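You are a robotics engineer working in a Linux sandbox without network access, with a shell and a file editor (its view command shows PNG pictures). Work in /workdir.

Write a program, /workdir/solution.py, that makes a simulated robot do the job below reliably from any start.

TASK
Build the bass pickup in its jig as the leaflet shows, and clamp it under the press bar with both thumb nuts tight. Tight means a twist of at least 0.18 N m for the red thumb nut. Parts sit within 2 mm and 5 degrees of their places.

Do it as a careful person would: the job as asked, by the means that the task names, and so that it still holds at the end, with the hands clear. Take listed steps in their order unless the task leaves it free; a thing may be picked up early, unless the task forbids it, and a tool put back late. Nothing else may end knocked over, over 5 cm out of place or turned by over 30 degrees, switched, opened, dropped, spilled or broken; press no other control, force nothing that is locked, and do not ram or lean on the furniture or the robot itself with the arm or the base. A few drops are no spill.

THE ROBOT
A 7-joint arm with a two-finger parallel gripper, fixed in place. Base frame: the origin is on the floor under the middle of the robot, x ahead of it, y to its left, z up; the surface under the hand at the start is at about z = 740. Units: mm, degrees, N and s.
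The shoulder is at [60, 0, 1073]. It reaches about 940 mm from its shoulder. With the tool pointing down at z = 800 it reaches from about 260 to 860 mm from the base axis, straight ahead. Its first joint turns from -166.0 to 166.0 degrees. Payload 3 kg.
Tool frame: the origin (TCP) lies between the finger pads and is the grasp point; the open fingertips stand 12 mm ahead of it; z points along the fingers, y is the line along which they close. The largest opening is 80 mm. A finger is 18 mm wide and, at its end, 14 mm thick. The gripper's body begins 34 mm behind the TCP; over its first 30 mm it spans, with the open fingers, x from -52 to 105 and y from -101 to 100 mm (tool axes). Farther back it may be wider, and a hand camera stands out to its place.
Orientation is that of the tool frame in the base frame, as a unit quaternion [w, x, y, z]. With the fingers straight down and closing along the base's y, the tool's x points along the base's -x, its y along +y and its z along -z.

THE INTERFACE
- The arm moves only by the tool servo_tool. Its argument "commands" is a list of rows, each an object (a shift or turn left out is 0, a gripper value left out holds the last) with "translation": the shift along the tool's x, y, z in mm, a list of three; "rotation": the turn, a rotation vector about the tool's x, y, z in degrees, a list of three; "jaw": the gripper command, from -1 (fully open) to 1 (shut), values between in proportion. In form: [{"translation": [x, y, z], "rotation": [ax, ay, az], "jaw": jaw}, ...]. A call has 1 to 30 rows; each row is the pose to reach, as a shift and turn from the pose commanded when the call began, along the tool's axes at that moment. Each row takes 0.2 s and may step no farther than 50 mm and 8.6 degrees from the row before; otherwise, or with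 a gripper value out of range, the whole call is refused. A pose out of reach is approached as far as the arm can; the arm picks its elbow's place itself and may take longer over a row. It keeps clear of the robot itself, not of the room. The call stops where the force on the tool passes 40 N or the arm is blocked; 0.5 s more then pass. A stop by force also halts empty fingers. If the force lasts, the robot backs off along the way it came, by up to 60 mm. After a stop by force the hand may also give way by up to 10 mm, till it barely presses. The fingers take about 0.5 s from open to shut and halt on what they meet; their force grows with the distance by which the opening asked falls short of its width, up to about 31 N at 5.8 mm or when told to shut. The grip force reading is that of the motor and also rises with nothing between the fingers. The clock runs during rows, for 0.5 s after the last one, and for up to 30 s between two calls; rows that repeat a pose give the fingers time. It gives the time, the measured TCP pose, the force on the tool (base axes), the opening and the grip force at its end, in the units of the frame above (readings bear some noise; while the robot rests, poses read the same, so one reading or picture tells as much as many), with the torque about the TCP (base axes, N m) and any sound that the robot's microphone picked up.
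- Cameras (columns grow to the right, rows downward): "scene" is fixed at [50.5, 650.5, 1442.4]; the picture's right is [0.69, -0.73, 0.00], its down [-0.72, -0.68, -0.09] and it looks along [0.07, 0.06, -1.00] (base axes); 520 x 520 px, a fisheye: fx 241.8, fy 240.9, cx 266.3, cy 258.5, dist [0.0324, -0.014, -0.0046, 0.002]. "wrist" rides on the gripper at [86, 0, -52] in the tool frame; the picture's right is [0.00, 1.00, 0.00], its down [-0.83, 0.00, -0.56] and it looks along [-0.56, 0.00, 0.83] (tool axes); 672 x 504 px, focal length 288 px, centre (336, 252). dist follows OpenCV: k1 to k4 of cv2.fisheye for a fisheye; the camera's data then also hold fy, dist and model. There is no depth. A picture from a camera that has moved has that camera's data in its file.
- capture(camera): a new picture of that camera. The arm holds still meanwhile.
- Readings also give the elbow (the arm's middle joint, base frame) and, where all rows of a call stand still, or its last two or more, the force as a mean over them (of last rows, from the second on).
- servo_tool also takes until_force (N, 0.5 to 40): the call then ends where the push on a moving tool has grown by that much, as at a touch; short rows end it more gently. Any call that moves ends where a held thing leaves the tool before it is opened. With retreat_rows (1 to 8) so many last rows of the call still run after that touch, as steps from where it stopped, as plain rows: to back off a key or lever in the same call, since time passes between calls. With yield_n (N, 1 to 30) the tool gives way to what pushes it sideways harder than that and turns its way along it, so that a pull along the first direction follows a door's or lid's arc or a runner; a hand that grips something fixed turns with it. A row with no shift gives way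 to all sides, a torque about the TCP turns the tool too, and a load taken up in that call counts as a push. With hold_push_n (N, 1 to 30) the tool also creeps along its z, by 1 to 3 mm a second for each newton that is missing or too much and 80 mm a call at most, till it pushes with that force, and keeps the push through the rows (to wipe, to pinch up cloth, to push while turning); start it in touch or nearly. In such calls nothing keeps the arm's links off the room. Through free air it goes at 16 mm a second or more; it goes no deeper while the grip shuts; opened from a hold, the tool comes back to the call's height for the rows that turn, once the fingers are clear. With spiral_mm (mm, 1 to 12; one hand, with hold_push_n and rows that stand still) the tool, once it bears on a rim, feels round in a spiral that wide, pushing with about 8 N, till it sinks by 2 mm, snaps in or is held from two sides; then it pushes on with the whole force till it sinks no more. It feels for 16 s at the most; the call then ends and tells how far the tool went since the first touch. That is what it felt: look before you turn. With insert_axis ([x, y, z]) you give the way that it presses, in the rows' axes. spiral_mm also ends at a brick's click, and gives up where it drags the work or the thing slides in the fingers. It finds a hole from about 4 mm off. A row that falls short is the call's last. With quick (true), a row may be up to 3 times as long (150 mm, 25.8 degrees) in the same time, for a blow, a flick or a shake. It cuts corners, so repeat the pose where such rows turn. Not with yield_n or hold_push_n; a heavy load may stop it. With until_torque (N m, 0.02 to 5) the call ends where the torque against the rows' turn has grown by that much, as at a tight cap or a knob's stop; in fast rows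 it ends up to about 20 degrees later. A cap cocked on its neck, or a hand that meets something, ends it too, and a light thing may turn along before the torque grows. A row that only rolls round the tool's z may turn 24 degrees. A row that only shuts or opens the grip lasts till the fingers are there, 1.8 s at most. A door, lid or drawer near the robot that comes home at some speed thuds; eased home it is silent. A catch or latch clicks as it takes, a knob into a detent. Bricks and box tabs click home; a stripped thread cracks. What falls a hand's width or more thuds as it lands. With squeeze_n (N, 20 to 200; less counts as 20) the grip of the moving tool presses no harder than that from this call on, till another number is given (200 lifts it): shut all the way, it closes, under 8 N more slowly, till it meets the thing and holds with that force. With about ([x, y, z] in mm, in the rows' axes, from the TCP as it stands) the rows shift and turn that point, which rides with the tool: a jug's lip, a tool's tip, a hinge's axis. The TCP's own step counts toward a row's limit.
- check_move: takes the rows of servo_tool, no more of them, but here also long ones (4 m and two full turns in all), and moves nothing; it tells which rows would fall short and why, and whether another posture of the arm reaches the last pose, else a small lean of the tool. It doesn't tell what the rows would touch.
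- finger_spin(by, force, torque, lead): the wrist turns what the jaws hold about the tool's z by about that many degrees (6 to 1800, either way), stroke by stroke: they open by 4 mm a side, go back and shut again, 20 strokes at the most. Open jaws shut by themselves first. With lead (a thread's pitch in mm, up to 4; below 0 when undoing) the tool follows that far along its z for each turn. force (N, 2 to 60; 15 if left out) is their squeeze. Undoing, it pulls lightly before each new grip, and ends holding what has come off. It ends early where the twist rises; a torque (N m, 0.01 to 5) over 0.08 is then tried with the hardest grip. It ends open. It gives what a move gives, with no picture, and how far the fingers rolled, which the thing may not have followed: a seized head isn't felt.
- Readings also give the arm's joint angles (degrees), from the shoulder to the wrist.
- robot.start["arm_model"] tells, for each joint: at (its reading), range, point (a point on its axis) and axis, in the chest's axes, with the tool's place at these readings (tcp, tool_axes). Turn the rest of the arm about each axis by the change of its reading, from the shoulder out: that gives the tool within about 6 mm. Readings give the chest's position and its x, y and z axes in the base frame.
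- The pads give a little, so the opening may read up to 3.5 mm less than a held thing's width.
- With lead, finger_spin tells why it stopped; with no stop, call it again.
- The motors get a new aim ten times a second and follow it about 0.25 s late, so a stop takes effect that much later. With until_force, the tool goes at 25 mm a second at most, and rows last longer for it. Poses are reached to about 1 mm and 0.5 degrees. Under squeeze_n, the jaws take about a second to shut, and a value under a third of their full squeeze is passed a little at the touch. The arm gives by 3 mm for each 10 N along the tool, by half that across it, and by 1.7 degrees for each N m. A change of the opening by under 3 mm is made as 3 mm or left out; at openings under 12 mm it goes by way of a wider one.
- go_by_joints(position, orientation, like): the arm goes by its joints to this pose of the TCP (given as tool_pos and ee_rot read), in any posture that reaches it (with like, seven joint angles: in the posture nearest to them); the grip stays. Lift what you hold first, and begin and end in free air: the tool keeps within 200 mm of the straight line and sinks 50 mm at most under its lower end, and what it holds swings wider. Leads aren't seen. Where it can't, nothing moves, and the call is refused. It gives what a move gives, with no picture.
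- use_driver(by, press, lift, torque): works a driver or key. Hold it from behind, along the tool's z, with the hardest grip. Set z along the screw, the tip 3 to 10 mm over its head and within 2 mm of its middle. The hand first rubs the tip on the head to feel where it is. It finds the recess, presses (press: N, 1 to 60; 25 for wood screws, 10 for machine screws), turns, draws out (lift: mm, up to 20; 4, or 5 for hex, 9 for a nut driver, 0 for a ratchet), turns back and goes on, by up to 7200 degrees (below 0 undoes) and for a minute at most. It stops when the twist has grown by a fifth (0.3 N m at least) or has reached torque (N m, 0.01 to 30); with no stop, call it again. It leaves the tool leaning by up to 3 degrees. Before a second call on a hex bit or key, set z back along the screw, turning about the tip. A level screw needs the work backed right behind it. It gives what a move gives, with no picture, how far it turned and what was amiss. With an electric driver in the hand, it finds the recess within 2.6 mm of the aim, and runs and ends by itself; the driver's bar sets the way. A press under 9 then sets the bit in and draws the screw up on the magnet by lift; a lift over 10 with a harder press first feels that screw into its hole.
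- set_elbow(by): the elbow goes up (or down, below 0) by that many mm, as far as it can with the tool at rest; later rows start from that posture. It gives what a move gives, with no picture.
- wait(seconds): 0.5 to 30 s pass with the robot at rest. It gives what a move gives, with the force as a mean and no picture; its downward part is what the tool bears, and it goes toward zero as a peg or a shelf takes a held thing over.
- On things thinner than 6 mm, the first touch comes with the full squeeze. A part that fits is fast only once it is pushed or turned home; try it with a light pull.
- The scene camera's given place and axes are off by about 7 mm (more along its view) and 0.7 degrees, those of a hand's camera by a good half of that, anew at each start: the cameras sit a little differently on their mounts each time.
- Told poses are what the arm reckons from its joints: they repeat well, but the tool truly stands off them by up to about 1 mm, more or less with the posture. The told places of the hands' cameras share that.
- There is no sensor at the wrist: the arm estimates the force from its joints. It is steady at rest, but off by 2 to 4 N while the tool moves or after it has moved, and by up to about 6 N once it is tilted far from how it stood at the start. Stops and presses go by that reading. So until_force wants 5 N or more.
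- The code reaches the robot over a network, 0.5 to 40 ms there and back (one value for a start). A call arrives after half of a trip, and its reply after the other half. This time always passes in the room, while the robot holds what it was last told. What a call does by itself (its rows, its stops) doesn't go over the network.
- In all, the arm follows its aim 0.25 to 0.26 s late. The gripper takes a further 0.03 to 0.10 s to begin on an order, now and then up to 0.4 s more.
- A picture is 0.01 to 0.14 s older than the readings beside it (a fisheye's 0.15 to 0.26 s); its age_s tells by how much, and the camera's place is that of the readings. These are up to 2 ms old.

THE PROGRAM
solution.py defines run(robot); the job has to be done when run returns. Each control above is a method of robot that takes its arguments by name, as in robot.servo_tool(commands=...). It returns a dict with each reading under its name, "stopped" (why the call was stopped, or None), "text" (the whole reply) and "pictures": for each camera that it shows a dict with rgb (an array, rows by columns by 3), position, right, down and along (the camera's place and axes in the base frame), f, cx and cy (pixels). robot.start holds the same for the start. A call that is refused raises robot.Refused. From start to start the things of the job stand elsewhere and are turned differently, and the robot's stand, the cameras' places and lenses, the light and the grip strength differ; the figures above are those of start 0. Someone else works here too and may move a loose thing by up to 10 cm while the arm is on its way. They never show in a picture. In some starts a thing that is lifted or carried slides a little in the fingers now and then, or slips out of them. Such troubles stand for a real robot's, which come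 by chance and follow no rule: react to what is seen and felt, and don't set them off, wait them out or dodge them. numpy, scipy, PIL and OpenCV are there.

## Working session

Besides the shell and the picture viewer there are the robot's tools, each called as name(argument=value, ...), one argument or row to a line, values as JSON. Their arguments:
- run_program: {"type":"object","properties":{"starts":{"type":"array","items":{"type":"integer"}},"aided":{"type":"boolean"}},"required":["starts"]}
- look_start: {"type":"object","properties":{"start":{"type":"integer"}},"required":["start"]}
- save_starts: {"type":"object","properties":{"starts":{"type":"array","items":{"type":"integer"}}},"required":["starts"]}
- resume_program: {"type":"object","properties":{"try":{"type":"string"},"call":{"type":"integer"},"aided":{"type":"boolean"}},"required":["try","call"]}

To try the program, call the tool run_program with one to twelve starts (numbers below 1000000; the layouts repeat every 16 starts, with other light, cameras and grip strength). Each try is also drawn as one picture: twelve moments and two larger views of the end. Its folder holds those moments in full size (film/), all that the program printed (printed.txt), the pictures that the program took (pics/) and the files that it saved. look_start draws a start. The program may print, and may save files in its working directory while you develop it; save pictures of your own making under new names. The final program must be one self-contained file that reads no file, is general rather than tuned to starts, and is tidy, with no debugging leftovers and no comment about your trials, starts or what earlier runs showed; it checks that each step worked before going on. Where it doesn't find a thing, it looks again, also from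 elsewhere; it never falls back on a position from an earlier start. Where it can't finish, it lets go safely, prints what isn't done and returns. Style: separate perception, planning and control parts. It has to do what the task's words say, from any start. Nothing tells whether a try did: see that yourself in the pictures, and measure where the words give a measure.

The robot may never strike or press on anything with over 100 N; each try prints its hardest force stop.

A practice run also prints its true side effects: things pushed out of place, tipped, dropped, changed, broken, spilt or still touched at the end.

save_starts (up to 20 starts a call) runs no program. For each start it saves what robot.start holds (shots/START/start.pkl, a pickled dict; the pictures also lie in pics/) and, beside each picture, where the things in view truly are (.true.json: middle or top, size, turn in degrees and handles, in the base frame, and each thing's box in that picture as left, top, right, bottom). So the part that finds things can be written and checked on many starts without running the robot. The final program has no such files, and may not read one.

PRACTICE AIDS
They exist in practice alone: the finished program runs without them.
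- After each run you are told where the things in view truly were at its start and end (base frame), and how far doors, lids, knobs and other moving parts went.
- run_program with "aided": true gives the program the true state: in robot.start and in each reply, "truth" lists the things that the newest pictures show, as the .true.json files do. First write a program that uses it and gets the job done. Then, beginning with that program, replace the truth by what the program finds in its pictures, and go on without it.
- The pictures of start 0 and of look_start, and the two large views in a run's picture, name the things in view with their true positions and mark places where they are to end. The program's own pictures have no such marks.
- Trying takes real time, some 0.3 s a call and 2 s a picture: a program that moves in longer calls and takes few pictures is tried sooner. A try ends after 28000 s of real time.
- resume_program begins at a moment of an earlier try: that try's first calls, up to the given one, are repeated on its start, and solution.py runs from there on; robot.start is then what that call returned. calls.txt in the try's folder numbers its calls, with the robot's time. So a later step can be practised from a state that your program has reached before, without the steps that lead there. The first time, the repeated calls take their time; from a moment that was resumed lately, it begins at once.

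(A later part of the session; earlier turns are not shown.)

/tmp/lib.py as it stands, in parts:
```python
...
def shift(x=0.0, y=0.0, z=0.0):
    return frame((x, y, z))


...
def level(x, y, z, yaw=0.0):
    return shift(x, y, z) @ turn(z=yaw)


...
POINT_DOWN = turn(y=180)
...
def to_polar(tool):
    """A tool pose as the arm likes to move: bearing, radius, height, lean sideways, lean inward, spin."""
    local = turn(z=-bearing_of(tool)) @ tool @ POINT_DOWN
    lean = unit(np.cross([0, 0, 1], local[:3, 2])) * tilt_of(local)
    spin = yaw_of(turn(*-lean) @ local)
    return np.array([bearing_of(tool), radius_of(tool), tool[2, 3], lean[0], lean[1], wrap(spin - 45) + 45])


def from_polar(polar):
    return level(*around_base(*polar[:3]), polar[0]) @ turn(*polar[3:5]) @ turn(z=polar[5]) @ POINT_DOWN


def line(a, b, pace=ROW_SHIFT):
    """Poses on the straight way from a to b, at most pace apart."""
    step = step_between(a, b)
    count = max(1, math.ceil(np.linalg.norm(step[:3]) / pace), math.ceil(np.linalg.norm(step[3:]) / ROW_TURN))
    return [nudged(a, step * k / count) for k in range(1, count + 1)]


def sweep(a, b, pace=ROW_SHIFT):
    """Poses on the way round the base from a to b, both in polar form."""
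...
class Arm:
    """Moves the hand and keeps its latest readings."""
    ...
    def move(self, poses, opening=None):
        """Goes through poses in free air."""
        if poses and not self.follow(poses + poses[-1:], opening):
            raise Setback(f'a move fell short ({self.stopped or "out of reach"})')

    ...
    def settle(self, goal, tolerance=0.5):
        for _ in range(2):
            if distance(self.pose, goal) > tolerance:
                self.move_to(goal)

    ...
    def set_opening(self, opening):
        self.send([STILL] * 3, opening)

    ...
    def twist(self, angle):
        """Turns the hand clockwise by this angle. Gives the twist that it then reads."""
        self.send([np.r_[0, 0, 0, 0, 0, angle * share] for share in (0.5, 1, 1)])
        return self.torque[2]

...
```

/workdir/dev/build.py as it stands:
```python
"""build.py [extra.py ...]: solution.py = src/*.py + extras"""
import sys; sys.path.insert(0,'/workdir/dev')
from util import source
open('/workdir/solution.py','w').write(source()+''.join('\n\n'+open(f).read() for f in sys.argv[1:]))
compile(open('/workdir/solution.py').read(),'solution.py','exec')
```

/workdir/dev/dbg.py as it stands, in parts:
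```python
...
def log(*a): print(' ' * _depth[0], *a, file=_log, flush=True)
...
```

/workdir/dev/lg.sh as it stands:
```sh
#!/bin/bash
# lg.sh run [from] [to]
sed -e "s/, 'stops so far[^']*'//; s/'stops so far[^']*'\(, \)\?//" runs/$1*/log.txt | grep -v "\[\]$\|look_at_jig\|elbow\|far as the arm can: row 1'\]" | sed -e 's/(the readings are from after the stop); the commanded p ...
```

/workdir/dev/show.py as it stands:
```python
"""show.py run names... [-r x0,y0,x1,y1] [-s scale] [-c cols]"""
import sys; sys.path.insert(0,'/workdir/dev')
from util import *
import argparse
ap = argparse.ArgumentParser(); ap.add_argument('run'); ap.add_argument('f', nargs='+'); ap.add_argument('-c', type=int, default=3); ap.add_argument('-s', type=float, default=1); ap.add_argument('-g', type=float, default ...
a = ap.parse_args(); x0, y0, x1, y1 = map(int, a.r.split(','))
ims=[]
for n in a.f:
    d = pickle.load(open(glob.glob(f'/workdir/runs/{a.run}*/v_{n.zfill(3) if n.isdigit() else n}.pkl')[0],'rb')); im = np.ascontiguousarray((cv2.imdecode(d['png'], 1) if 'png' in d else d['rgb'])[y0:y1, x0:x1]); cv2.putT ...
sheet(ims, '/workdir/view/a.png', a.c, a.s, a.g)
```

```bash
cd /workdir; W=330 bash dev/lg.sh 013_start20 | sed -n '/build(cover)/,$p' | cut -c1-330 | sed 's/the force on the tool changed by as much as was asked; the commanded pose now lies on the row.s line, as far along as the tool got/touch/'
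```

```text
build(cover) #271
take(cover@[545.2 681.4 739.9]/y172/t0, G[12.4  0.8 21.2] y-1 t13 o63) #271
fit refit v90 cover q0.97 s1.00 [-0.4 -0.4 -0.1  0.  -0.   0. ]
lower(25.9, 2.0) #275
-> -0.3
fit refit v91 cover q0.98 s1.00 [ 0.1 -0.   0.1  0.  -0.  -0.1]
fit measure_hold v92 cover q0.22 s0.94 [-0.5  0.1 -0.3  0.2  1.1 -0.8]
-> True
set_down() #280
lower(11.0) #281
* t402 [528.7 600.8 764.4] F [-0.4 -2.5  1.2] o 48.8 ["stopped in row 9: touch"]
-> 6.5
let_go() #282
-> cover@[540.3 600.2 743.2]/y180/t0
take(cover@[540.3 600.2 739.7]/y180/t0, G[-0.  0. 18.] y0 t0 o63) #284
fit refit v93 cover q0.97 s1.00 [-0.5 -2.   0.3  0.  -0.  -0.2]
lower(20.6, 2.0) #287
-> 0.4
fit refit v94 cover q0.97 s1.00 [-0.1 -0.   0.3  0.  -0.   0. ]
fit measure_hold v95 cover q0.98 s0.94 [ 0.   0.1  0.   0.  -0.1  0. ]
-> True
insert(cover) #292
fit measure_hold v96 cover q0.88 s0.94 [-0.1  0.   0.  -0.   0.1 -0. ]
lower(23.2) #295
-> 2.3
let_go() #296
-> cover@[694.1 349.2 757. ]/y90/t0
seen_in_place(cover) #297
fit seen_in_place v97 cover q0.96 s0.32 [-0.2  0.2  0.1  0.1  0.  -0.1]
fit seen_in_place v97 cover q0.96 s0.32 [-0.1  0.2  0.  -0.  -0.  -0. ]
-> [694.1 349.3 759. ]
build(press bar) #299
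take(press bar@[779.4 149.2 739.7]/y93/t0, G[-0.  0. 15.] y0 t0 o50) #299
fit refit v98 press bar q0.81 s1.00 [ 0.2  0.3  0.1  0.   0.  -0. ]
lower(23.5, 2.0) #302
-> 0.3
fit refit v99 press bar q0.76 s0.68 [ 0.2 -0.1 -0.1  0.   0.   0.1]
fit measure_hold v100 press bar q0.85 s0.58 [-0.1  0.1 -0.1  0.   0.2 -0.2]
-> True
insert(press bar) #307
fit measure_hold v101 press bar q0.91 s0.58 [ 0.1 -0.  -0.2 -0.   0.  -0. ]
lower(27.6) #310
* t447 [694.5 350.3 793.9] F [-0.2 -1.6  2.2] o 35.1 ["stopped in row 1: touch"]
-> 2.1
let_go() #312
-> press bar@[694.4 350.2 778.3]/y90/t0
seen_in_place(press bar) #313
fit seen_in_place v102 press bar q0.94 s0.68 [ 0.3 -0.4 -0.1  0.1 -0.1 -0.4]
fit seen_in_place v102 press bar q0.94 s0.68 [ 0.3 -0.4 -0.   0.   0.  -0.4]
-> [694.4 349.9 778.2]
build(thumb nut) #315
take(thumb nut@[509.   70.7 740. ]/y0/t0, G[-0.  -0.  16.5] y75 t0 o40) #315
fit refit v103 thumb nut q0.79 s1.00 [-0.2  0.5  0.  -0.  -0.  -0. ]
lower(22.2, 2.0) #318
-> 0.7
fit refit v104 thumb nut q0.77 s1.00 [ 0.2 -0.2  0.  -0.  -0.  -0. ]
fit measure_hold v105 thumb nut q0.79 s0.78 [ 0.   0.1 -0.1  0.   0.9 -0. ]
-> True
insert(thumb nut) #324
fit measure_hold v106 thumb nut q0.80 s0.78 [-0.1  0.  -0.  -0.   0.3  0. ]
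lower(9.8) #327
* t468 [694.5 417.5 812.8] F [ 0.5 -0.6  1.2] o 25.2 ["stopped in row 10: touch"]
-> 2.3
screw_on(thumb nut) #328
spin(0.3) #328
* t530 [694.3 417.9 809.2] F [ 0.7 -1.4  0.2] o 39.2 ['fingers rolled: 1070.0', 'strokes: 7']
-> False
spin(0.3) #329
* t590 [694.  417.7 805.9] F [ 1.8 -0.9  1.6] o 40.3 ['fingers rolled: 900.0', 'strokes: 6']
-> False
spin(0.3) #330
* t633 [694.5 417.7 804.5] F [-0.9 -2.7  0. ] o 39.2 ['fingers rolled: 235.0', 'strokes: 5', 'stopped: the twist at the wrist rose to the torque asked for']
-> True
height -2.0
seen_in_place(thumb nut) #331
fit seen_in_place v107 thumb nut q0.85 s1.00 [-0.   0.  -0.4 -0.   0.  -0. ]
fit seen_in_place v107 thumb nut q0.82 s1.00 [-0.2  0.1 -0.  -0.  -0.   0. ]
-> [694.  417.4 790.2]
build(thumb nut) #333
take(thumb nut@[842.9 -19.  739.7]/y0/t0, G[-0.  -0.  16.5] y75 t0 o40) #333
fit refit v108 thumb nut q0.85 s1.00 [ 0.6 -0.1  0.   0.   0.  -0. ]
lower(22.0, 2.0) #337
-> -0.2
fit refit v109 thumb nut q0.76 s1.00 [-0.2  0.2  0.   0.  -0.  -0. ]
fit measure_hold v110 thumb nut q0.78 s0.76 [ 0.3  0.1 -0.1  0.   0.9  0. ]
-> True
insert(thumb nut) #342
fit measure_hold v111 thumb nut q0.76 s0.76 [-0.  -0.  -0.   0.1  0.3 -0. ]
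lower(9.2) #347
* t654 [694.1 281.4 812.9] F [ 1.  -2.7 -0.9] o 24.4 ["stopped in row 10: touch"]
-> 2.1
screw_on(thumb nut) #348
spin(0.3) #348
* t717 [694.3 281.6 809.1] F [ 0.2 -0.5 -0.5] o 38.9 ['fingers rolled: 1090.0', 'strokes: 7']
-> False
spin(0.3) #349
* t778 [694.5 282.2 805.6] F [ 1.7 -2.4 -0.2] o 38.9 ['fingers rolled: 900.0', 'strokes: 6']
-> False
spin(0.3) #350
* t802 [694.5 281.5 805.6] F [ 0.4 -2.  -0.8] o 38.9 ['fingers rolled: 135.0', 'strokes: 3', 'stopped: the twist at the wrist rose to the torque asked for']
-> True
height -1.2
seen_in_place(thumb nut) #351
fit seen_in_place v112 thumb nut q0.81 s1.00 [-0.  -0.1 -0.2  0.  -0.  -0. ]
fit seen_in_place v112 thumb nut q0.82 s1.00 [-0.1 -0.1 -0.   0.  -0.  -0. ]
-> [694.1 281.5 790.2]
tighten(thumb nut@[694.  417.4 790.2]/y90/t0) #353
lower(15.0, 2.0) #354
-> 0.6
idle [  3.  -5.  -7.  -9.   3. -12.  11.   0.] twists [21. 32. 28. 37.] best 0.3 25.2 ['gripper_force: 40.9']
tighten(thumb nut@[694.1 281.5 790.2]/y90/t0) #370
lower(15.0, 2.0) #371
-> 0.1
idle [  5.  -3.   2.   7.  -1.  -2. -10.   0.] twists [18. 23. 23. 27. 19. 27.  8. 37. 27. 30. 26.] best 0.3 24.4 ['gripper_force: 40.7']
```

View /workdir/runs/013_start20/film.png

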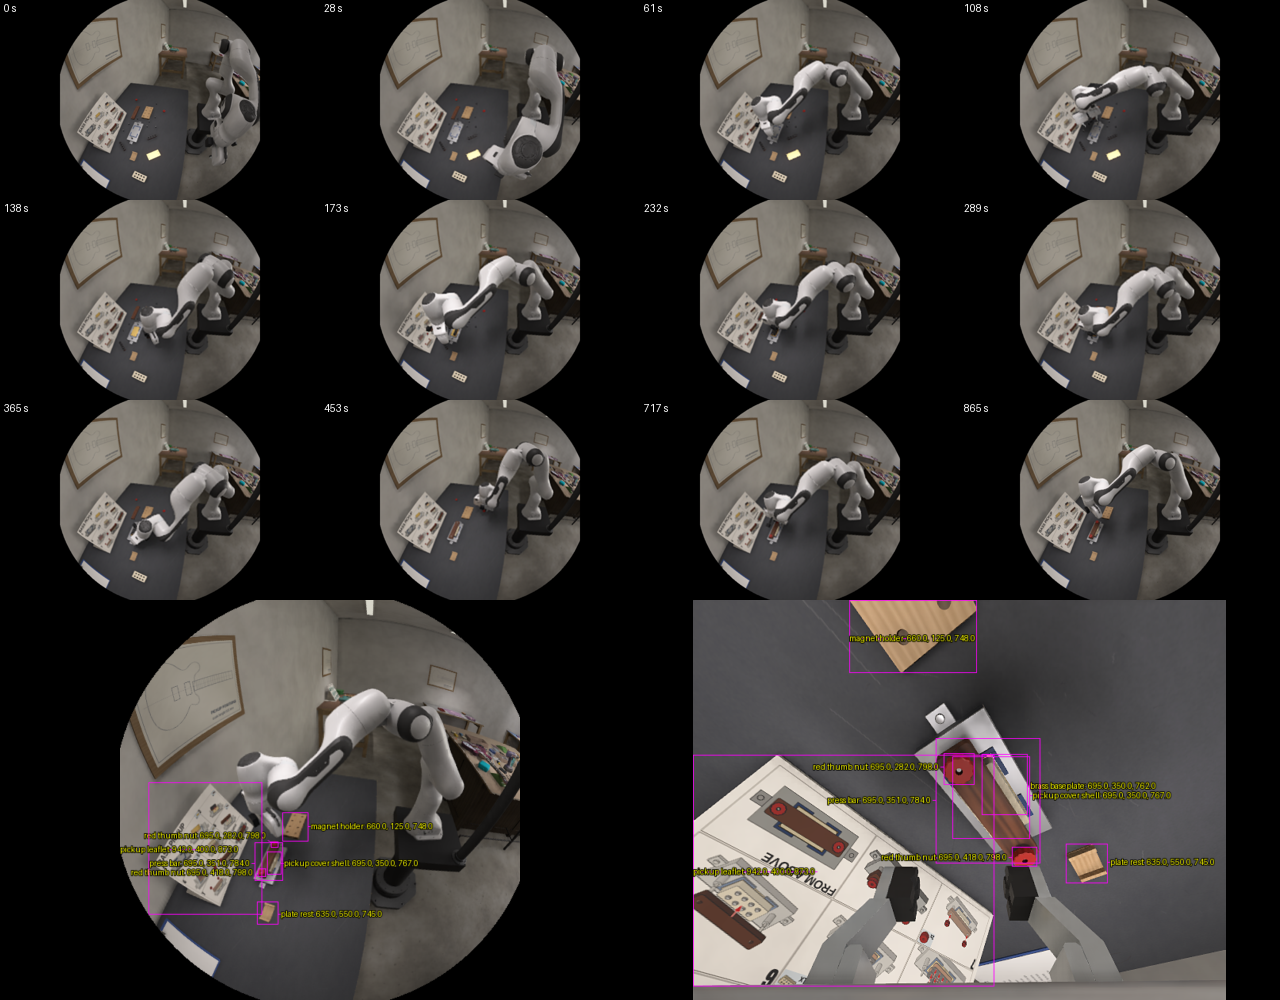

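```bash
cd /workdir && cat > dev/lg.sh <<'EOF'
#!/bin/bash
# lg.sh run [from] [to]
sed -e "s/, 'stops so far[^']*'//; s/'stops so far[^']*'\(, \)\?//" runs/$1*/log.txt | grep -v "\[\]$\|look_at_jig\|elbow\|far as the arm can: row 1'\]" | sed -e 's/(the readings are from after the stop); the commanded pose is now the measured one//; s/^ *//; s/the force on the tool changed by as much as was asked; the commanded pose now lies on the row.s line, as far along as the tool got/touch/; s/stopped: the twist at the wrist rose to the torque asked for/twist/' | awk '/^->/{printf " %s", $0; next}{printf "\n%s", $0}' | cut -c1-${W:-170} | sed -n "${2:-1},${3:-2000}p"
EOF
for s in 17 19; do W=400 bash dev/lg.sh 013_start$s | grep "idle\|tighten\|height\|rolled" | sed 's/\. / /g; s/  */ /g'; done; echo; W=200 bash dev/lg.sh 013_start18 | sed -n '/build(thumb/,$p' | head -40
```

```text
* t475 [645 268.1 810.6] F [ 0.2 0.3 -0.9] o 38.8 ['fingers rolled: 1100.0', 'strokes: 7'] -> False
* t554 [644.8 266.8 807.1] F [-0.2 -1.4 -0.2] o 39.0 ['fingers rolled: 1078.0', 'strokes: 8'] -> False
* t617 [644.4 267.6 806.5] F [ 0.5 -0.8 -1.1] o 38.6 ['fingers rolled: 457.0', 'strokes: 7', 'twist'] -> True
height -1.0
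* t697 [645.2 132.4 810.3] F [ 0.8 -0.9 0 ] o 39.7 ['fingers rolled: 1110.0', 'strokes: 7'] -> False
* t756 [644.4 131.5 808.1] F [ 0.9 -1.7 -2.3] o 38.8 ['fingers rolled: 900.0', 'strokes: 6'] -> False
* t797 [644.9 131.9 807.7] F [ 2 0.6 -0.5] o 38.6 ['fingers rolled: 195.0', 'strokes: 6', 'twist'] -> True
height 1.0
tighten(thumb nut@[644.8 267.7 790.3]/y90/t0) #313
idle [ -5 -2 -7 3 -9 -26 -1 -3.] twists [ 21 19 16 3 8 31 7 -5 18 18 -11 -7 21 15 2 3 22 11 -8 -13 -5 6 0 -11 14 18.] best 0.15 25.3 ['gripper_force: 28.7']
idle [ -5 -2 -7 3 -9 -26 -1 -3 -16 -20 -29.] twists [ 22 0 19 10 12 -1 21 30 7 -1 5 24 14 -5 54 26 9 8 7 14 6 -2 27 17 10 18 22 5 -13 18 29.] best 0.25 25.1 ['gripper_force: 29.3']
idle [ -5 -2 -7 3 -9 -26 -1 -3 -16 -20 -29 -16 -27 -26.] twists [ 16 33 15 18 19 12 -9 27 26 10 20 42 8 13 19 30 23 8 27 39 20 15 21 32 16 -15 12 5 -1 11 23.] best 0.25 24.7 ['gripper_force: 29.1']
idle [ -5 -2 -7 3 -9 -26 -1 -3 -16 -20 -29 -16 -27 -26 -4 -17 -16.] twists [ 18 1 -20 3 44 20 5 5 20 22 6 24 9 29 7 29 26 -10 -14 33 19 8 4 20 26 17 17 39 44.] best 0.29 25.3 ['gripper_force: 29.6']
tighten(thumb nut@[645 131.8 790.3]/y90/t0) #470
idle [ 2 2 -7 -14 -3 -19 -14 -32.] twists [-18 -2 15 11 2 -1 17 17 9 -24 21 18 -5 -9 20 10 15 22 25 12 2 7 14 9 -5 15.] best 0.18 24.5 ['gripper_force: 28.7']
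idle [ 2 2 -7 -14 -3 -19 -14 -32 0 -3 -11.] twists [ 26 25 -8 -10 27 23 11 -8 21 9 1 8 20 13 5 -10 17 -1 -9 19 25 8 12 24 3 8 -6 35 29 -20 -5.] best 0.18 24.7 ['gripper_force: 28.9']
idle [ 2 2 -7 -14 -3 -19 -14 -32 0 -3 -11 -7 -23 -20.] twists [ -9 37 3 8 7 20 13 -2 6 22 22 7 26 15 39 2 26 11 -1 -12 38 16 15 -15 26 15 23 12 14 13 -7.] best 0.21 25.1 ['gripper_force: 29.1']
idle [ 2 2 -7 -14 -3 -19 -14 -32 0 -3 -11 -7 -23 -20 5 -10 -6.] twists [ 4 20 34 28 16 6 15 -9 -4 15 25 9 3 31 10 16 7 41 21 4 30 44 22 21.] best 0.3 24.9 ['gripper_force: 29.4']
* t515 [644.2 368.4 809.2] F [-0.4 0.7 -0.9] o 39.3 ['fingers rolled: 1080.0', 'strokes: 7'] -> False
* t574 [644.1 368.4 806.8] F [ 0.9 0.4 -0.9] o 39.9 ['fingers rolled: 900.0', 'strokes: 6'] -> False
* t606 [644.1 368.1 806.3] F [-1.1 0.3 -0.4] o 38.7 ['fingers rolled: 184.0', 'strokes: 4', 'twist'] -> True
height -0.1
* t701 [644.5 232.7 810.1] F [ 0.4 0.7 -1.4] o 38.7 ['fingers rolled: 1100.0', 'strokes: 7'] -> False
* t761 [644.4 231.9 807.9] F [-0.3 0.8 -0.8] o 38.7 ['fingers rolled: 900.0', 'strokes: 6'] -> False
* t794 [644.7 232.3 807.2] F [-1.5 1.9 -1.2] o 38.7 ['fingers rolled: 135.0', 'strokes: 4', 'twist'] -> True
height 0.8
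tighten(thumb nut@[644.3 368.3 789.9]/y90/t0) #348
idle [12 10 -3 6 9 18 10 18.] twists [ 19 -6 7 30 15 11 4 -13 23 28 5 3 18 4 16 -1 32 5 5 15 31 23 1 -3 27 14.] best 0.18 25.2 ['gripper_force: 32.4']
idle [12 10 -3 6 9 18 10 18 19 16 11.] twists [ 3 -7 19 22 18 -2 18 24 4 -14 32 13 21 -3 32 24 17 6 7 24 12 15 18 30 -20 16 15 8 -11 26 20.] best 0.19 24.9 ['gripper_force: 32.3']
idle [12 10 -3 6 9 18 10 18 19 16 11 4 11 17.] twists [ 28 -4 3 29 24 9 -1 36 22 13 -10 16 3 15 15 35 14 -7 16 12 13 -1 20 23 12 -5 22 10 9 -16 24.] best 0.19 24.6 ['gripper_force: 32.4']
idle [12 10 -3 6 9 18 10 18 19 16 11 4 11 17 19 5 13.] twists [23 11 14 -1 32 21 10 17 20 1 8 17 31 22 2 21 47 25 7 33 31 11 4 22 13 14 3 37 19 16 10.] best 0.28 24.6 ['gripper_force: 31.4']
tighten(thumb nut@[644.5 232.4 789.9]/y90/t0) #507
idle [18 9 17 21 11 12 5 16.] twists [ 28 -4 19 -21 25 8 16 4 33 16 9 22 37 20 6 -1 18 0 -3 22 24 12 -16 15 18 -4.] best 0.22 25.2 ['gripper_force: 32.0']
idle [18 9 17 21 11 12 5 16 11 17 9.] twists [ 2 6 15 6 9 1 38 13 -7 -4 25 -3 4 9 22 20 -3 2 27 22 -1 8 13 10 -9 16 6 15 3 27 5.] best 0.22 25.2 ['gripper_force: 31.9']
idle [18 9 17 21 11 12 5 16 11 17 9 12 8 9.] twists [ 20 5 -11 23 11 17 -1 30 4 12 17 18 22 0 -4 24 2 6 24 11 -9 4 16 13 5 -9 31 22 4 -8 24.] best 0.22 24.6 ['gripper_force: 32.3']
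idle [18 9 17 21 11 12 5 16 11 17 9 12 8 9 15 25 15.] twists [ 25 9 10 9 32 12 1 11 12 8 -6 13 4 10 -13 -1 26 7 -2 35 24 25 -3 35 13 20 5 14 15 -10 10.] best 0.22 24.6 ['gripper_force: 32.1']

build(thumb nut) #367
take(thumb nut@[ 703.9 -104.3  740.2]/y-0/t0, G[-0.  -0.  16.5] y60 t0 o40) #367
fit refit v114 thumb nut q0.83 s1.00 [-0.2  0.7  0.1  0.   0.  -0. ]
lower(22.6, 2.0) #370 -> 0.3
fit refit v115 thumb nut q0.78 s1.00 [ 0.4  0.   0.1  0.  -0.  -0. ]
fit measure_hold v116 thumb nut q0.79 s0.76 [ 0.2  0.3  0.  -0.1  0.7  0. ] -> True
insert(thumb nut) #375
fit measure_hold v117 thumb nut q0.80 s0.76 [-0.1  0.   0.  -0.   0.   0. ]
lower(9.9) #379
* t566 [645.7 267.7 813.6] F [0.9 0.2 1.2] o 25.0 ["stopped in row 9: touch"] -> 2.0
screw_on(thumb nut) #380
spin(0.3) #380
* t629 [645.7 266.9 812.4] F [ 0.3 -2.5  1.7] o 39.8 ['fingers rolled: 1100.0', 'strokes: 7'] -> False
spin(0.3) #381
* t689 [645.6 267.2 811.7] F [ 0.4 -1.9  0.6] o 38.9 ['fingers rolled: 890.0', 'strokes: 6'] -> False
spin(0.3) #382
* t731 [645.8 266.9 810.6] F [ 1.  -1.3  0.3] o 38.6 ['fingers rolled: 250.0', 'strokes: 5', 'twist'] -> True
height 3.0
spin(0.3) #383
* t783 [646.2 266.9 809.6] F [ 0.3 -1.4  0. ] o 39.6 ['fingers rolled: 567.0', 'strokes: 7', 'twist'] -> True
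height 2.0
spin(0.3) #384
* t852 [645.6 267.4 809.7] F [ 0.3 -0.6  1.3] o 38.9 ['fingers rolled: 756.0', 'strokes: 7'] -> False
spin(0.3) #385
* t889 [645.7 267.3 809.6] F [ 0.  -1.2 -0.8] o 39.6 ['fingers rolled: 166.0', 'strokes: 5', 'twist'] -> True
height 2.0
spin(0.3) #386
* t953 [645.  267.2 809.4] F [ 0.1 -0.7 -0.9] o 38.4 ['fingers rolled: 648.0', 'strokes: 8'] -> False
spin(0.3) #387
* t1016 [646.1 267.1 809.3] F [ 0.1 -1.4  0.2] o 38.9 ['fingers rolled: 638.0', 'strokes: 7'] -> False
seen_in_place(thumb nut) #388
fit seen_in_place v118 thumb nut q0.85 s1.00 [-0.   0.2  0.1 -0.  -0.  -0. ]
fit seen_in_place v118 thumb nut q0.85 s1.00 [ 0.   0.1  0.  -0.   0.  -0. ] -> [645.7 267.1 790.5]
build(thumb nut) #390
take(thumb nut@[ 618.8 -222.1  739.8]/y-0/t0, G[-0.  -0.  16.5] y45 t0 o40) #390
fit refit v119 thumb nut q0.82 s1.00 [ 0.5  0.6  0.1  0.  -0.  -0. ]
lower(22.8, 2.0) #393 -> -0.2
fit refit v120 thumb nut q0.71 s1.00 [ 0.3  0.3  0.1  0.  -0.  -0. ]
fit measure_hold v121 thumb nut q0.80 s0.76 [-0.3  0.2 -0.2 -0.1  0.6  0. ] -> True
insert(thumb nut) #398
```

```bash
cd /workdir && W=170 bash dev/lg.sh 013_start18 | grep -B7 -A9 "no longer" | head -60; for s in 17 18 19 20; do echo == $s; W=170 bash dev/lg.sh 013_start$s | grep "^\*\|^drag\|^set_down\|feel" | grep -v "rolled" | cut -c1-150; done
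```

```text
let_go() #83 -> baseplate@[645.6 199.1 756.6]/y90/t0
seen_in_place(baseplate) #84
fit seen_in_place v31 baseplate q0.88 s0.88 [ 0.1 -0.1  0.  -0.3 -0.1  0.1]
fit seen_in_place v31 baseplate q0.87 s0.88 [ 0.2 -0.1  0.  -0.  -0.   0.1] -> [646.  199.2 756.4]
build(coil) #86
take(coil@[532.1 160.  739.8]/y131/t0, G[-0.  0. 21.] y0 t0 o36) #86
fit refit v32 coil q0.03 s1.00 [-0.6  0.4 -0.  -0.   0.  -0.7]
!! Setback('the coil is no longer where it was')
recover() #88
look_around([531.5 160.9 779. ]) #90
update [33, 36] new: ['coil@[465.5 151.5 739.6]/y131/t0'] gone: ['coil@[532.1 160.  739.8]/y131/t0']
seen_in_place(coil) #98
fit seen_in_place v37 coil q0.06 s1.00 [-0.2  1.  -0.2 -0.9 -0.   0. ]
take(coil@[465.5 151.5 739.6]/y131/t0, G[-0.  0. 21.] y0 t0 o36) #100
fit refit v38 coil q0.82 s1.00 [ 0.2  0.2  0.1  0.  -0.  -0. ]
lower(18.5, 2.0) #102 -> 0.3
fit refit v39 coil q0.76 s1.00 [ 0.3 -0.1  0.4  0.  -0.   0.1]
--
fit seen_in_place v65 magnet q0.68 s0.69 [-0.   0.  -0.1 -0.   0.  -0. ]
fit seen_in_place v65 magnet q0.68 s0.69 [-0.1  0.  -0.  -0.  -0.   0. ] -> [634.9 208.5 759.3]
build(magnet) #203
take(magnet@[682.8  62.8 739.9]/y0/t0, G[-0. -0. 23.] y75 t0 o24) #203
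fit refit v66 magnet q0.56 s1.00 [-0.8  0.6  0.   0.   0.  -0. ]
lower(16.4, 2.0) #206 -> -0.1
fit refit v67 magnet q0.40 s1.00 [ 0.3  0.3 -0.   0.   0.   0. ]
!! Setback('the magnet is no longer where it was')
recover() #208
look_around([682.1  63.7 762.8]) #210
seen_in_place(magnet) #218
fit seen_in_place v72 magnet q0.60 s0.65 [-0.2  0.1 -3.9 -0.  -0.  -0. ]
take(magnet@[682.9  62.9 739.9]/y0/t0, G[-0. -0. 23.] y75 t0 o24) #220
fit refit v73 magnet q0.51 s1.00 [-0.5  0.5  0.  -0.  -0.  -0. ]
lower(16.5, 2.0) #223 -> 0.4
fit refit v74 magnet q0.42 s1.00 [ 0.4  0.9  0.1  0.   0.  -0. ]
fit measure_hold v75 magnet q0.54 s0.58 [-0.4  0.1 -0.1 -0.4  0.2 -0. ] -> True
== 17
* t134 [645.1 199.7 768.2] F [-1.3  0.  -0.4] o 50.4 ["stopped in row 7: touch"] -> 2.0
* t414 [644.8 266.9 813.2] F [ 0.2 -1.8  1.3] o 24.5 ["stopped in row 9: touch"] -> 1.7
* t635 [644.9 131.8 813.1] F [-0.5  0.9  0.9] o 25.1 ["stopped in row 9: touch"] -> 2.4
== 18
set_down() #64
* t127 [550.7 365.9 752.9] F [-0.4 -0.2  1.8] o 50.2 ["stopped in row 12: touch"] -> 3.2
* t138 [560.5 359.9 752.9] F [-0.7  0.2  0.5] o 65.3 ["stopped in row 9: touch"] -> 3.1
* t149 [645.9 199.4 769.7] F [-0.1  0.1  0.2] o 50.2 ["stopped in row 7: touch"] -> 1.8
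set_down() #126
* t214 [728.5 313.9 756.2] F [-0.3 -0.4  2.2] o 21.4 ["stopped in row 11: touch"] -> 3.6
* t343 [635.7 228.  796. ] F [-0.4 -0.1  1.9] o 8.4 ["stopped in row 8: touch"] -> 9.4
* t345 [635.5 228.1 796. ] F [-0.2  0.   1.6] o 8.4 ["stopped in row 5: touch"] -> 9.9
* t350 [635.8 228.9 795.1] F [-0.3 -0.8  0.9] o 8.4 ["stopped in row 7: touch"] -> 8.6
* t456 [646.3 199.4 784.2] F [-1.2  0.3  0.1] o 49.2 ["stopped in row 21: touch"] -> 7.1
* t458 [645.9 199.3 782.2] F [-1.3 -0.6  0.2] o 49.2 ["stopped in row 6: touch"] -> 3.6
* t464 [646.2 199.5 783.9] F [ 0.7 -0.7  0. ] o 49.2 ["stopped in row 21: touch"] -> 6.9
* t466 [646.3 199.7 782.7] F [ 0.5 -1.   0.3] o 49.2 ["stopped in row 6: touch"] -> 4.2
feel_for_hole() #326
* t489 [645.5 201.2 794.9] F [ 0.4 -0.7 -0.8] o 48.7 ["stopped in row 10: touch"] -> 17.8
* t492 [645.5 200.8 788.4] F [ 0.6 -1.5  0.5] o 48.7 ["stopped in row 11: touch"] -> 9.8
feel_for_hole() #333
* t501 [645.8 197.9 779.8] F [ 1.7 -1.7  0.3] o 48.7 ['stopped in row 2: it sank and bears again, or is held from two sides; the commanded pose is now
set_down() #346
* t520 [804.4 -88.3 755.3] F [ 0.1 -0.5  1.2] o 35.0 ["stopped in row 11: touch"] -> 3.2
* t566 [645.7 267.7 813.6] F [0.9 0.2 1.2] o 25.0 ["stopped in row 9: touch"] -> 2.0
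* t1040 [646.3 129.9 817.8] F [ 0.  -1.2  1.9] o 24.7 ["stopped in row 8: touch"] -> 6.8
* t1042 [646.4 129.8 817.8] F [ 0.3 -1.4  1.5] o 24.7 ["stopped in row 4: touch"] -> 5.3
* t1047 [645.3 131.2 813.2] F [-1.   0.5  1.3] o 24.7 ["stopped in row 10: touch"] -> 2.2
== 19
* t116 [456.2 257.3 752.2] F [ 0.  -0.3  1. ] o 65.1 ["stopped in row 6: touch"] -> 3.5
* t128 [643.9 301.6 767.9] F [-0.7  0.3  0.7] o 50.4 ["stopped in row 7: touch"] -> 2.1
set_down() #98
* t165 [665.8 470.7 756.3] F [-0.5  0.  -0.1] o 21.3 ["stopped in row 11: touch"] -> 3.6
set_down() #240
* t334 [818.6  75.8 761.4] F [-0.6 -0.5  0.7] o 8.1 ["stopped in row 12: touch"] -> 2.7
* t372 [644.2 301.1 795.5] F [ 1.1  1.1 -0.5] o 49.2 ["stopped in row 8: touch"] -> 19.7
* t373 [643.8 300.8 795.2] F [0.2 1.6 0.5] o 49.2 ["stopped in row 4: touch"] -> 17.9
* t376 [644.  301.  795.5] F [-1.5  0.2  0.7] o 49.2 ["stopped in row 7: touch"] -> 19.7
* t378 [644.2 301.  795.1] F [-0.5  0.  -0.8] o 48.9 ["stopped in row 6: touch"] -> 17.8
feel_for_hole() #276
* t384 [644.7 305.3 786.8] F [0.1 0.2 1. ] o 48.9 ['stopped in row 2: it sank and bears again, or is held from two sides; the commanded pose is now th
* t392 [644.2 301.3 783.2] F [-1.   1.   0.1] o 48.9 ["stopped in row 20: touch"] -> 7.3
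* t393 [644.8 301.5 781.7] F [-0.7  0.2  0.4] o 48.9 ["stopped in row 6: touch"] -> 4.3
feel_for_hole() #283
* t626 [644.9 233.3 817.3] F [-1.6 -0.2 -1.3] o 24.9 ["stopped in row 7: touch"] -> 6.9
* t628 [644.9 233.2 817.2] F [-2.  -0.3 -0.7] o 24.9 ["stopped in row 5: touch"] -> 5.3
* t632 [644.9 233.3 817.5] F [ 0.9 -0.2  0.3] o 24.9 ["stopped in row 7: touch"] -> 7.1
* t634 [644.8 233.2 817.4] F [ 1.4 -0.6 -0.4] o 24.9 ["stopped in row 4: touch"] -> 5.5
feel_for_hole() #342
* t640 [644.3 232.6 812.8] F [ 0.4 -1.3 -0.3] o 24.6 ['stopped in row 2: it sank and bears again, or is held from two sides; the commanded pose is now
== 20
drag(coil@[751.8 504.  739.7]/y143/t0, [3]) #87
set_down() #109
* t189 [592.2 443.8 762.1] F [ 1.4 -1.1  1. ] o 21.8 ["stopped in row 11: touch"] -> 5.9
set_down() #253
* t368 [618.8 379.9 756.6] F [-0.2 -2.3  0.7] o 8.5 ["stopped in row 11: touch"] -> 2.6
set_down() #280
* t402 [528.7 600.8 764.4] F [-0.4 -2.5  1.2] o 48.8 ["stopped in row 9: touch"] -> 6.5
* t447 [694.5 350.3 793.9] F [-0.2 -1.6  2.2] o 35.1 ["stopped in row 1: touch"] -> 2.1
* t468 [694.5 417.5 812.8] F [ 0.5 -0.6  1.2] o 25.2 ["stopped in row 10: touch"] -> 2.3
* t654 [694.1 281.4 812.9] F [ 1.  -2.7 -0.9] o 24.4 ["stopped in row 10: touch"] -> 2.1
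```

```bash
cd /workdir && for s in 18 19; do sed -e "s/, 'stops so far[^']*'//" runs/013_start$s/log.txt | sed -n '/insert(cover)/,/build(press/p' | grep "fit\|^ *\*.*stopped\|^ *->.*\[" | cut -c1-95 | sed 's/^ *//; s/\["stopped.*//'; echo; done;  for s in 18 19; do tac runs/013_start$s/log.txt | sed -n '1,/insert(thumb/p' | tac | grep "fit\|^ *\*.*stopped\|^ *->.*\[\|!!" | cut -c1-95 | sed 's/^ *//; s/\["stopped.*//' | head -16; echo; done; grep -n "tighten\|finger_spin" runs/013_start17/calls.txt | tail -3
```

```text
fit look_at_jig v102 jig q0.81 s0.18 [ 0.1  0.   0.1 -0.   0.  -0. ]
fit measure_hold v102 cover q0.23 s0.95 [-1.   0.5 -0.3  0.4  0.6 -0.7]
* t456 [646.3 199.4 784.2] F [-1.2  0.3  0.1] o 49.2 
* t458 [645.9 199.3 782.2] F [-1.3 -0.6  0.2] o 49.2 
fit look_at_jig v103 jig q0.85 s0.17 [ 0.   0.  -0.1 -0.  -0.   0. ]
fit measure_hold v103 cover q0.21 s0.95 [-1.2  0.4 -0.2  0.2  0.6 -0.3]
* t464 [646.2 199.5 783.9] F [ 0.7 -0.7  0. ] o 49.2 
* t466 [646.3 199.7 782.7] F [ 0.5 -1.   0.3] o 49.2 
fit look_at_jig v104 jig q0.99 s0.16 [-0.  -0.1  0.1  0.   0.  -0. ]
fit measure_hold v104 cover q0.20 s0.94 [-0.1  0.   0.   0.5 -0.3 -1.3]
* t489 [645.5 201.2 794.9] F [ 0.4 -0.7 -0.8] o 48.7 
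* t492 [645.5 200.8 788.4] F [ 0.6 -1.5  0.5] o 48.7 
* t501 [645.8 197.9 779.8] F [ 1.7 -1.7  0.3] o 48.7 ['stopped in row 2: it sank and bea
-> cover@[646.3 198.5 760.3]/y90/t2
fit look_at_jig v105 jig q0.99 s0.40 [-0.1 -0.2 -0.1 -0.  -0.  -0.1]
fit seen_in_place v105 cover q0.95 s0.39 [-0.7  0.2 -0.3 -0.2 -0.1 -0.1]
fit seen_in_place v105 cover q0.64 s0.31 [ 0.   0.2  0.  -0.   0.  -0. ]
-> [645.7 199.2 759.3]

fit look_at_jig v88 jig q0.65 s0.22 [ 0.  -0.   0.1 -0.   0.   0. ]
fit measure_hold v88 cover q0.16 s0.95 [-1.3 -0.  -0.2  0.5  0.5 -0.8]
* t372 [644.2 301.1 795.5] F [ 1.1  1.1 -0.5] o 49.2 
* t373 [643.8 300.8 795.2] F [0.2 1.6 0.5] o 49.2 
fit look_at_jig v89 jig q0.98 s0.16 [ 0.2  0.  -0.   0.   0.  -0. ]
fit measure_hold v89 cover q0.22 s0.95 [-0.6  0.5 -0.2  0.1 -0.1 -0.5]
* t376 [644.  301.  795.5] F [-1.5  0.2  0.7] o 49.2 
* t378 [644.2 301.  795.1] F [-0.5  0.  -0.8] o 48.9 
* t384 [644.7 305.3 786.8] F [0.1 0.2 1. ] o 48.9 ['stopped in row 2: it sank and bears 
fit look_at_jig v90 jig q0.98 s0.16 [ 0.  -0.2  0.1 -0.   0.   0. ]
fit measure_hold v90 cover q0.15 s0.94 [-0.2 -0.2 -0.1  0.1  1.9 -0.2]
* t392 [644.2 301.3 783.2] F [-1.   1.   0.1] o 48.9 
* t393 [644.8 301.5 781.7] F [-0.7  0.2  0.4] o 48.9 
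-> cover@[644.4 299.5 758.1]/y88/t1
fit look_at_jig v91 jig q0.81 s0.34 [-0.1  0.1 -0.  -0.   0.  -0.1]
fit seen_in_place v91 cover q0.44 s0.34 [-0.1  0.1 -1.   0.4 -0.6 -0.5]
fit seen_in_place v91 cover q0.27 s0.32 [-0.1 -0.1 -0.   0.   0.  -0. ]
-> [644.3 300.6 758.7]

fit look_at_jig v122 jig q0.99 s0.15 [ 0.1  0.2 -0.1 -0.  -0.  -0. ]
fit measure_hold v122 thumb nut q0.74 s0.73 [-0.1  0.1 -0.   0.   0.2  0. ]
* t1040 [646.3 129.9 817.8] F [ 0.  -1.2  1.9] o 24.7 
* t1042 [646.4 129.8 817.8] F [ 0.3 -1.4  1.5] o 24.7 
fit look_at_jig v123 jig q0.99 s0.15 [ 0.1 -0.1 -0.  -0.  -0.  -0. ]
fit measure_hold v123 thumb nut q0.74 s0.73 [ 0.   0.   0.   0.   0.1 -0. ]
* t1047 [645.3 131.2 813.2] F [-1.   0.5  1.3] o 24.7 
* t1222 [645.2 130.4 809.5] F [-0.4 -1.   1.4] o 38.4 ['fingers rolled: 402.0', 'strokes
* t1250 [645.3 131.1 809.5] F [-0.8  0.1  2.1] o 38.6 ['fingers rolled: 245.0', 'strokes
* t1276 [645.3 131.1 809.2] F [-0.4 -0.5  0.9] o 38.9 ['fingers rolled: 186.0', 'strokes
* t1305 [646.  130.6 809.1] F [-0.5  0.3  1.4] o 39.6 ['fingers rolled: 232.0', 'strokes
* t1330 [645.5 131.1 809.2] F [-1.5 -1.9  0.4] o 38.4 ['fingers rolled: 64.0', 'strokes:
!! Setback('there is no clear way for the hand')
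!! Setback('there is no clear way for the hand')
!! Setback('there is no clear way for the hand')
!! Setback('there is no clear way for the hand')

fit look_at_jig v105 jig q0.92 s0.13 [ 0.2  0.4  0.   0.   0.  -0. ]
fit measure_hold v105 thumb nut q0.74 s0.76 [-0.1  0.  -0.1  0.   0.2 -0. ]
* t626 [644.9 233.3 817.3] F [-1.6 -0.2 -1.3] o 24.9 
* t628 [644.9 233.2 817.2] F [-2.  -0.3 -0.7] o 24.9 
fit look_at_jig v106 jig q0.87 s0.15 [ 0.1  0.4 -0.1  0.  -0.  -0. ]
fit measure_hold v106 thumb nut q0.76 s0.76 [-0.   0.  -0.   0.   0.2  0. ]
* t632 [644.9 233.3 817.5] F [ 0.9 -0.2  0.3] o 24.9 
* t634 [644.8 233.2 817.4] F [ 1.4 -0.6 -0.4] o 24.9 
* t640 [644.3 232.6 812.8] F [ 0.4 -1.3 -0.3] o 24.6 ['stopped in row 2: it sank and bea
* t794 [644.7 232.3 807.2] F [-1.5  1.9 -1.2] o 38.7 ['fingers rolled: 135.0', 'strokes:
fit look_at_jig v107 jig q0.95 s0.29 [ 0.   0.3 -0.1  0.  -0.  -0. ]
fit seen_in_place v107 thumb nut q0.71 s1.00 [-0.1 -0.2  0.   0.  -0.  -0. ]
fit seen_in_place v107 thumb nut q0.69 s1.00 [-0.1 -0.1 -0.   0.  -0.  -0. ]
-> [644.5 232.4 789.9]

309:309 696.9 s finger_spin
310:310 755.6 s finger_spin
311:311 797.4 s finger_spin
```

```bash
cd /workdir && W=120 bash dev/lg.sh 013_start18 | sed -n '/build(cover)/,/insert(cover/p'; W=120 bash dev/lg.sh 013_start19 | sed -n '/build(cover)/,/insert(cover/p'; W=120 bash dev/lg.sh 013_start17 | sed -n '/build(cover)/,/insert(cover/p'; python3 dev/show.py 013_start18 100 101 102 -r 150,170,522,504 -s 1.2; cp view/a.png view/b.png;  python3 dev/show.py 013_start19 86 87 88 -r 150,170,522,504 -s 1.2; python3 -c "
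import cv2,numpy as np
cv2.imwrite('view/a.png',np.vstack([cv2.imread('view/b.png'),cv2.imread('view/a.png')]))"
```

```text
build(cover) #308
take(cover@[712.  496.4 740.1]/y108/t0, G[-0.   0.8 19.8] y0 t8 o63) #308
fit refit v99 cover q0.90 s1.00 [ 0.6  0.9  0.6 -0.  -0.   0.3]
lower(25.3, 2.0) #312 -> -0.4
fit refit v100 cover q0.98 s1.00 [-0.2 -0.3 -0.1 -0.   0.  -0. ]
fit measure_hold v101 cover q0.22 s0.94 [ 0.9  0.1  1.2  0.2 -0.4  0.4] -> True
insert(cover) #317
build(cover) #259
take(cover@[566.5 635.9 739.5]/y154/t0, G[-0.   0.8 19.8] y0 t8 o63) #259
fit refit v85 cover q0.92 s1.00 [-0.   0.2  0.1  0.   0.   1. ]
lower(25.8, 2.0) #262 -> 0.0
fit refit v86 cover q0.96 s0.99 [ 0.  -0.1  0.5  0.  -0.  -0. ]
fit measure_hold v87 cover q0.16 s0.94 [-0.5  0.2 -1.   0.4  0.8 -1. ] -> True
insert(cover) #267
build(cover) #245
take(cover@[571.  529.7 739.9]/y49/t0, G[-0.  0. 18.] y0 t0 o63) #245
fit refit v79 cover q0.93 s1.00 [ 0.3 -0.   0.3  0.   0.   0.4]
lower(20.6, 2.0) #247 -> -0.1
fit refit v80 cover q0.94 s1.00 [ 0.  -0.2  0.2  0.   0.  -0. ]
fit measure_hold v81 cover q0.82 s0.94 [-0.2 -0.1  0.1 -0.1  0.1  0.3] -> True
insert(cover) #252
```

View /workdir/view/a.png

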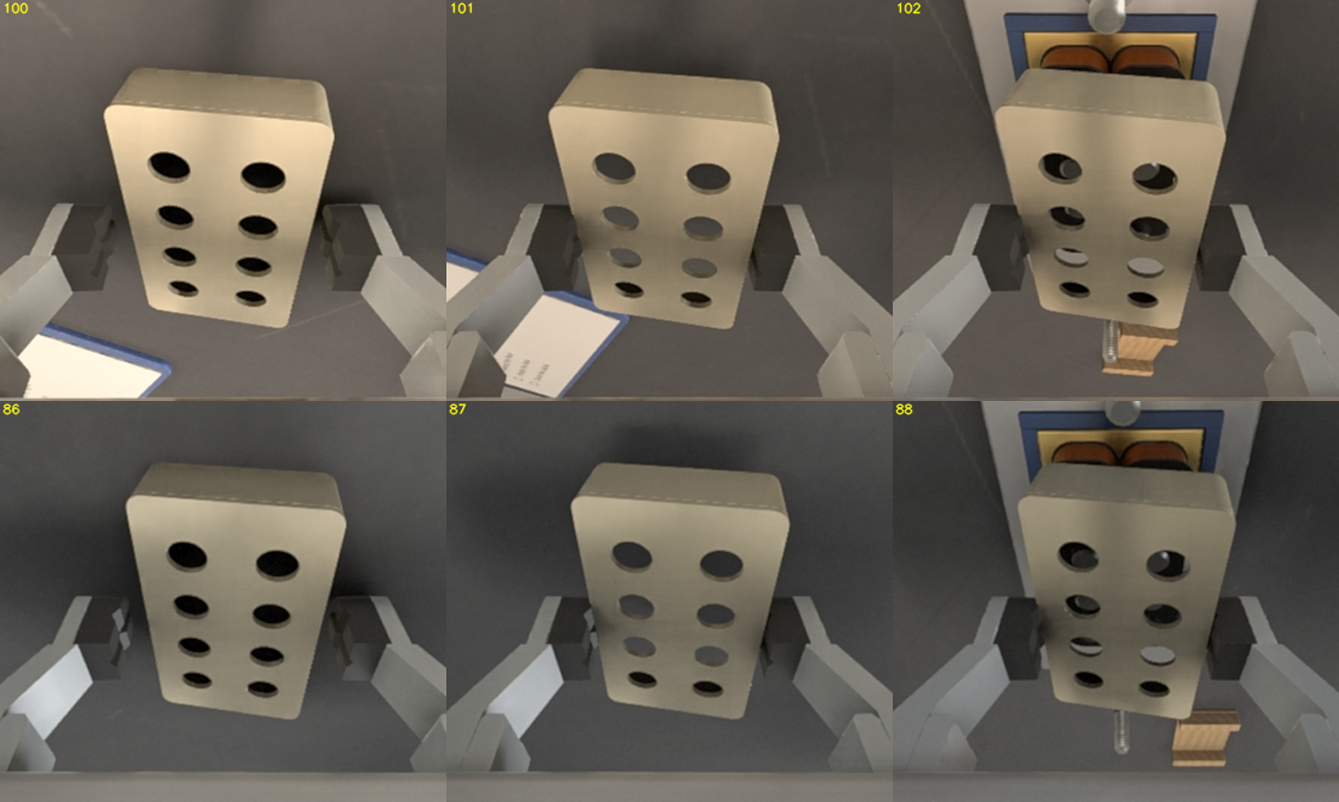

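```bash
cd /workdir && cat > dev/x6.py <<'EOF'
import pickle
np.set_printoptions(precision=2, suppress=True, linewidth=250)
def nut(arm, keep=None):
    r = arm.robot.capture(camera='wrist')
    if keep: cv2.imwrite(keep + '.png', r['pictures']['wrist']['rgb'][..., ::-1])
    t = [t for t in r['truth'] if 'nut' in t['name']]
    return min(t, key=lambda t: math.dist(t['centre'][:2], arm.pose[:2, 3]))['yaw']
def run(robot):
    arm = Arm(robot); data = {}
    def goto(height, spin):
        arm.set_opening(42)
        goal = from_polar(np.r_[to_polar(level(644.9, 131.8, 790.4 + height + 12) @ POINT_DOWN)[:3], 0, 0, spin])
        up = shift(z=10) @ arm.pose
        arm.move(line(arm.pose, up) + sweep(to_polar(up), to_polar(shift(z=10) @ goal)) + line(shift(z=10) @ goal, goal, 5)); arm.settle(goal)
    def stroke(name, step, count, look=True):
        out = []
        for k in range(count):
            t = arm.twist(step); out.append((arm.joints[6], t, nut(arm) if look else 0, arm.opening))
        data[name] = np.array(out); print(name, ' '.join('%.0f/%.0f/%.0f' % (a, 100 * t, y) for a, t, y, o in out), flush=True)
        pickle.dump(data, open('data.pkl', 'wb'))
    print('after finger_spin', nut(arm, 'top'))
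    goto(4.5, 185); stroke('idle', 4, 16, False); arm.set_opening(0); stroke('first', 6, 24); nut(arm, 'grip')
    for k, height in enumerate((4.5, 1.5, 7.0, 4.5)):
        goto(height, 60); arm.set_opening(0); stroke(f'undo{k}', -15, 6)
        goto(height, 185); stroke(f'idle{k}', 4, 8, False); arm.set_opening(0); stroke(f'do{k} h{height}', 4, 44)
    arm.set_opening(42)
EOF
python3 dev/build.py dev/x6.py
```

```text
(no output)
```

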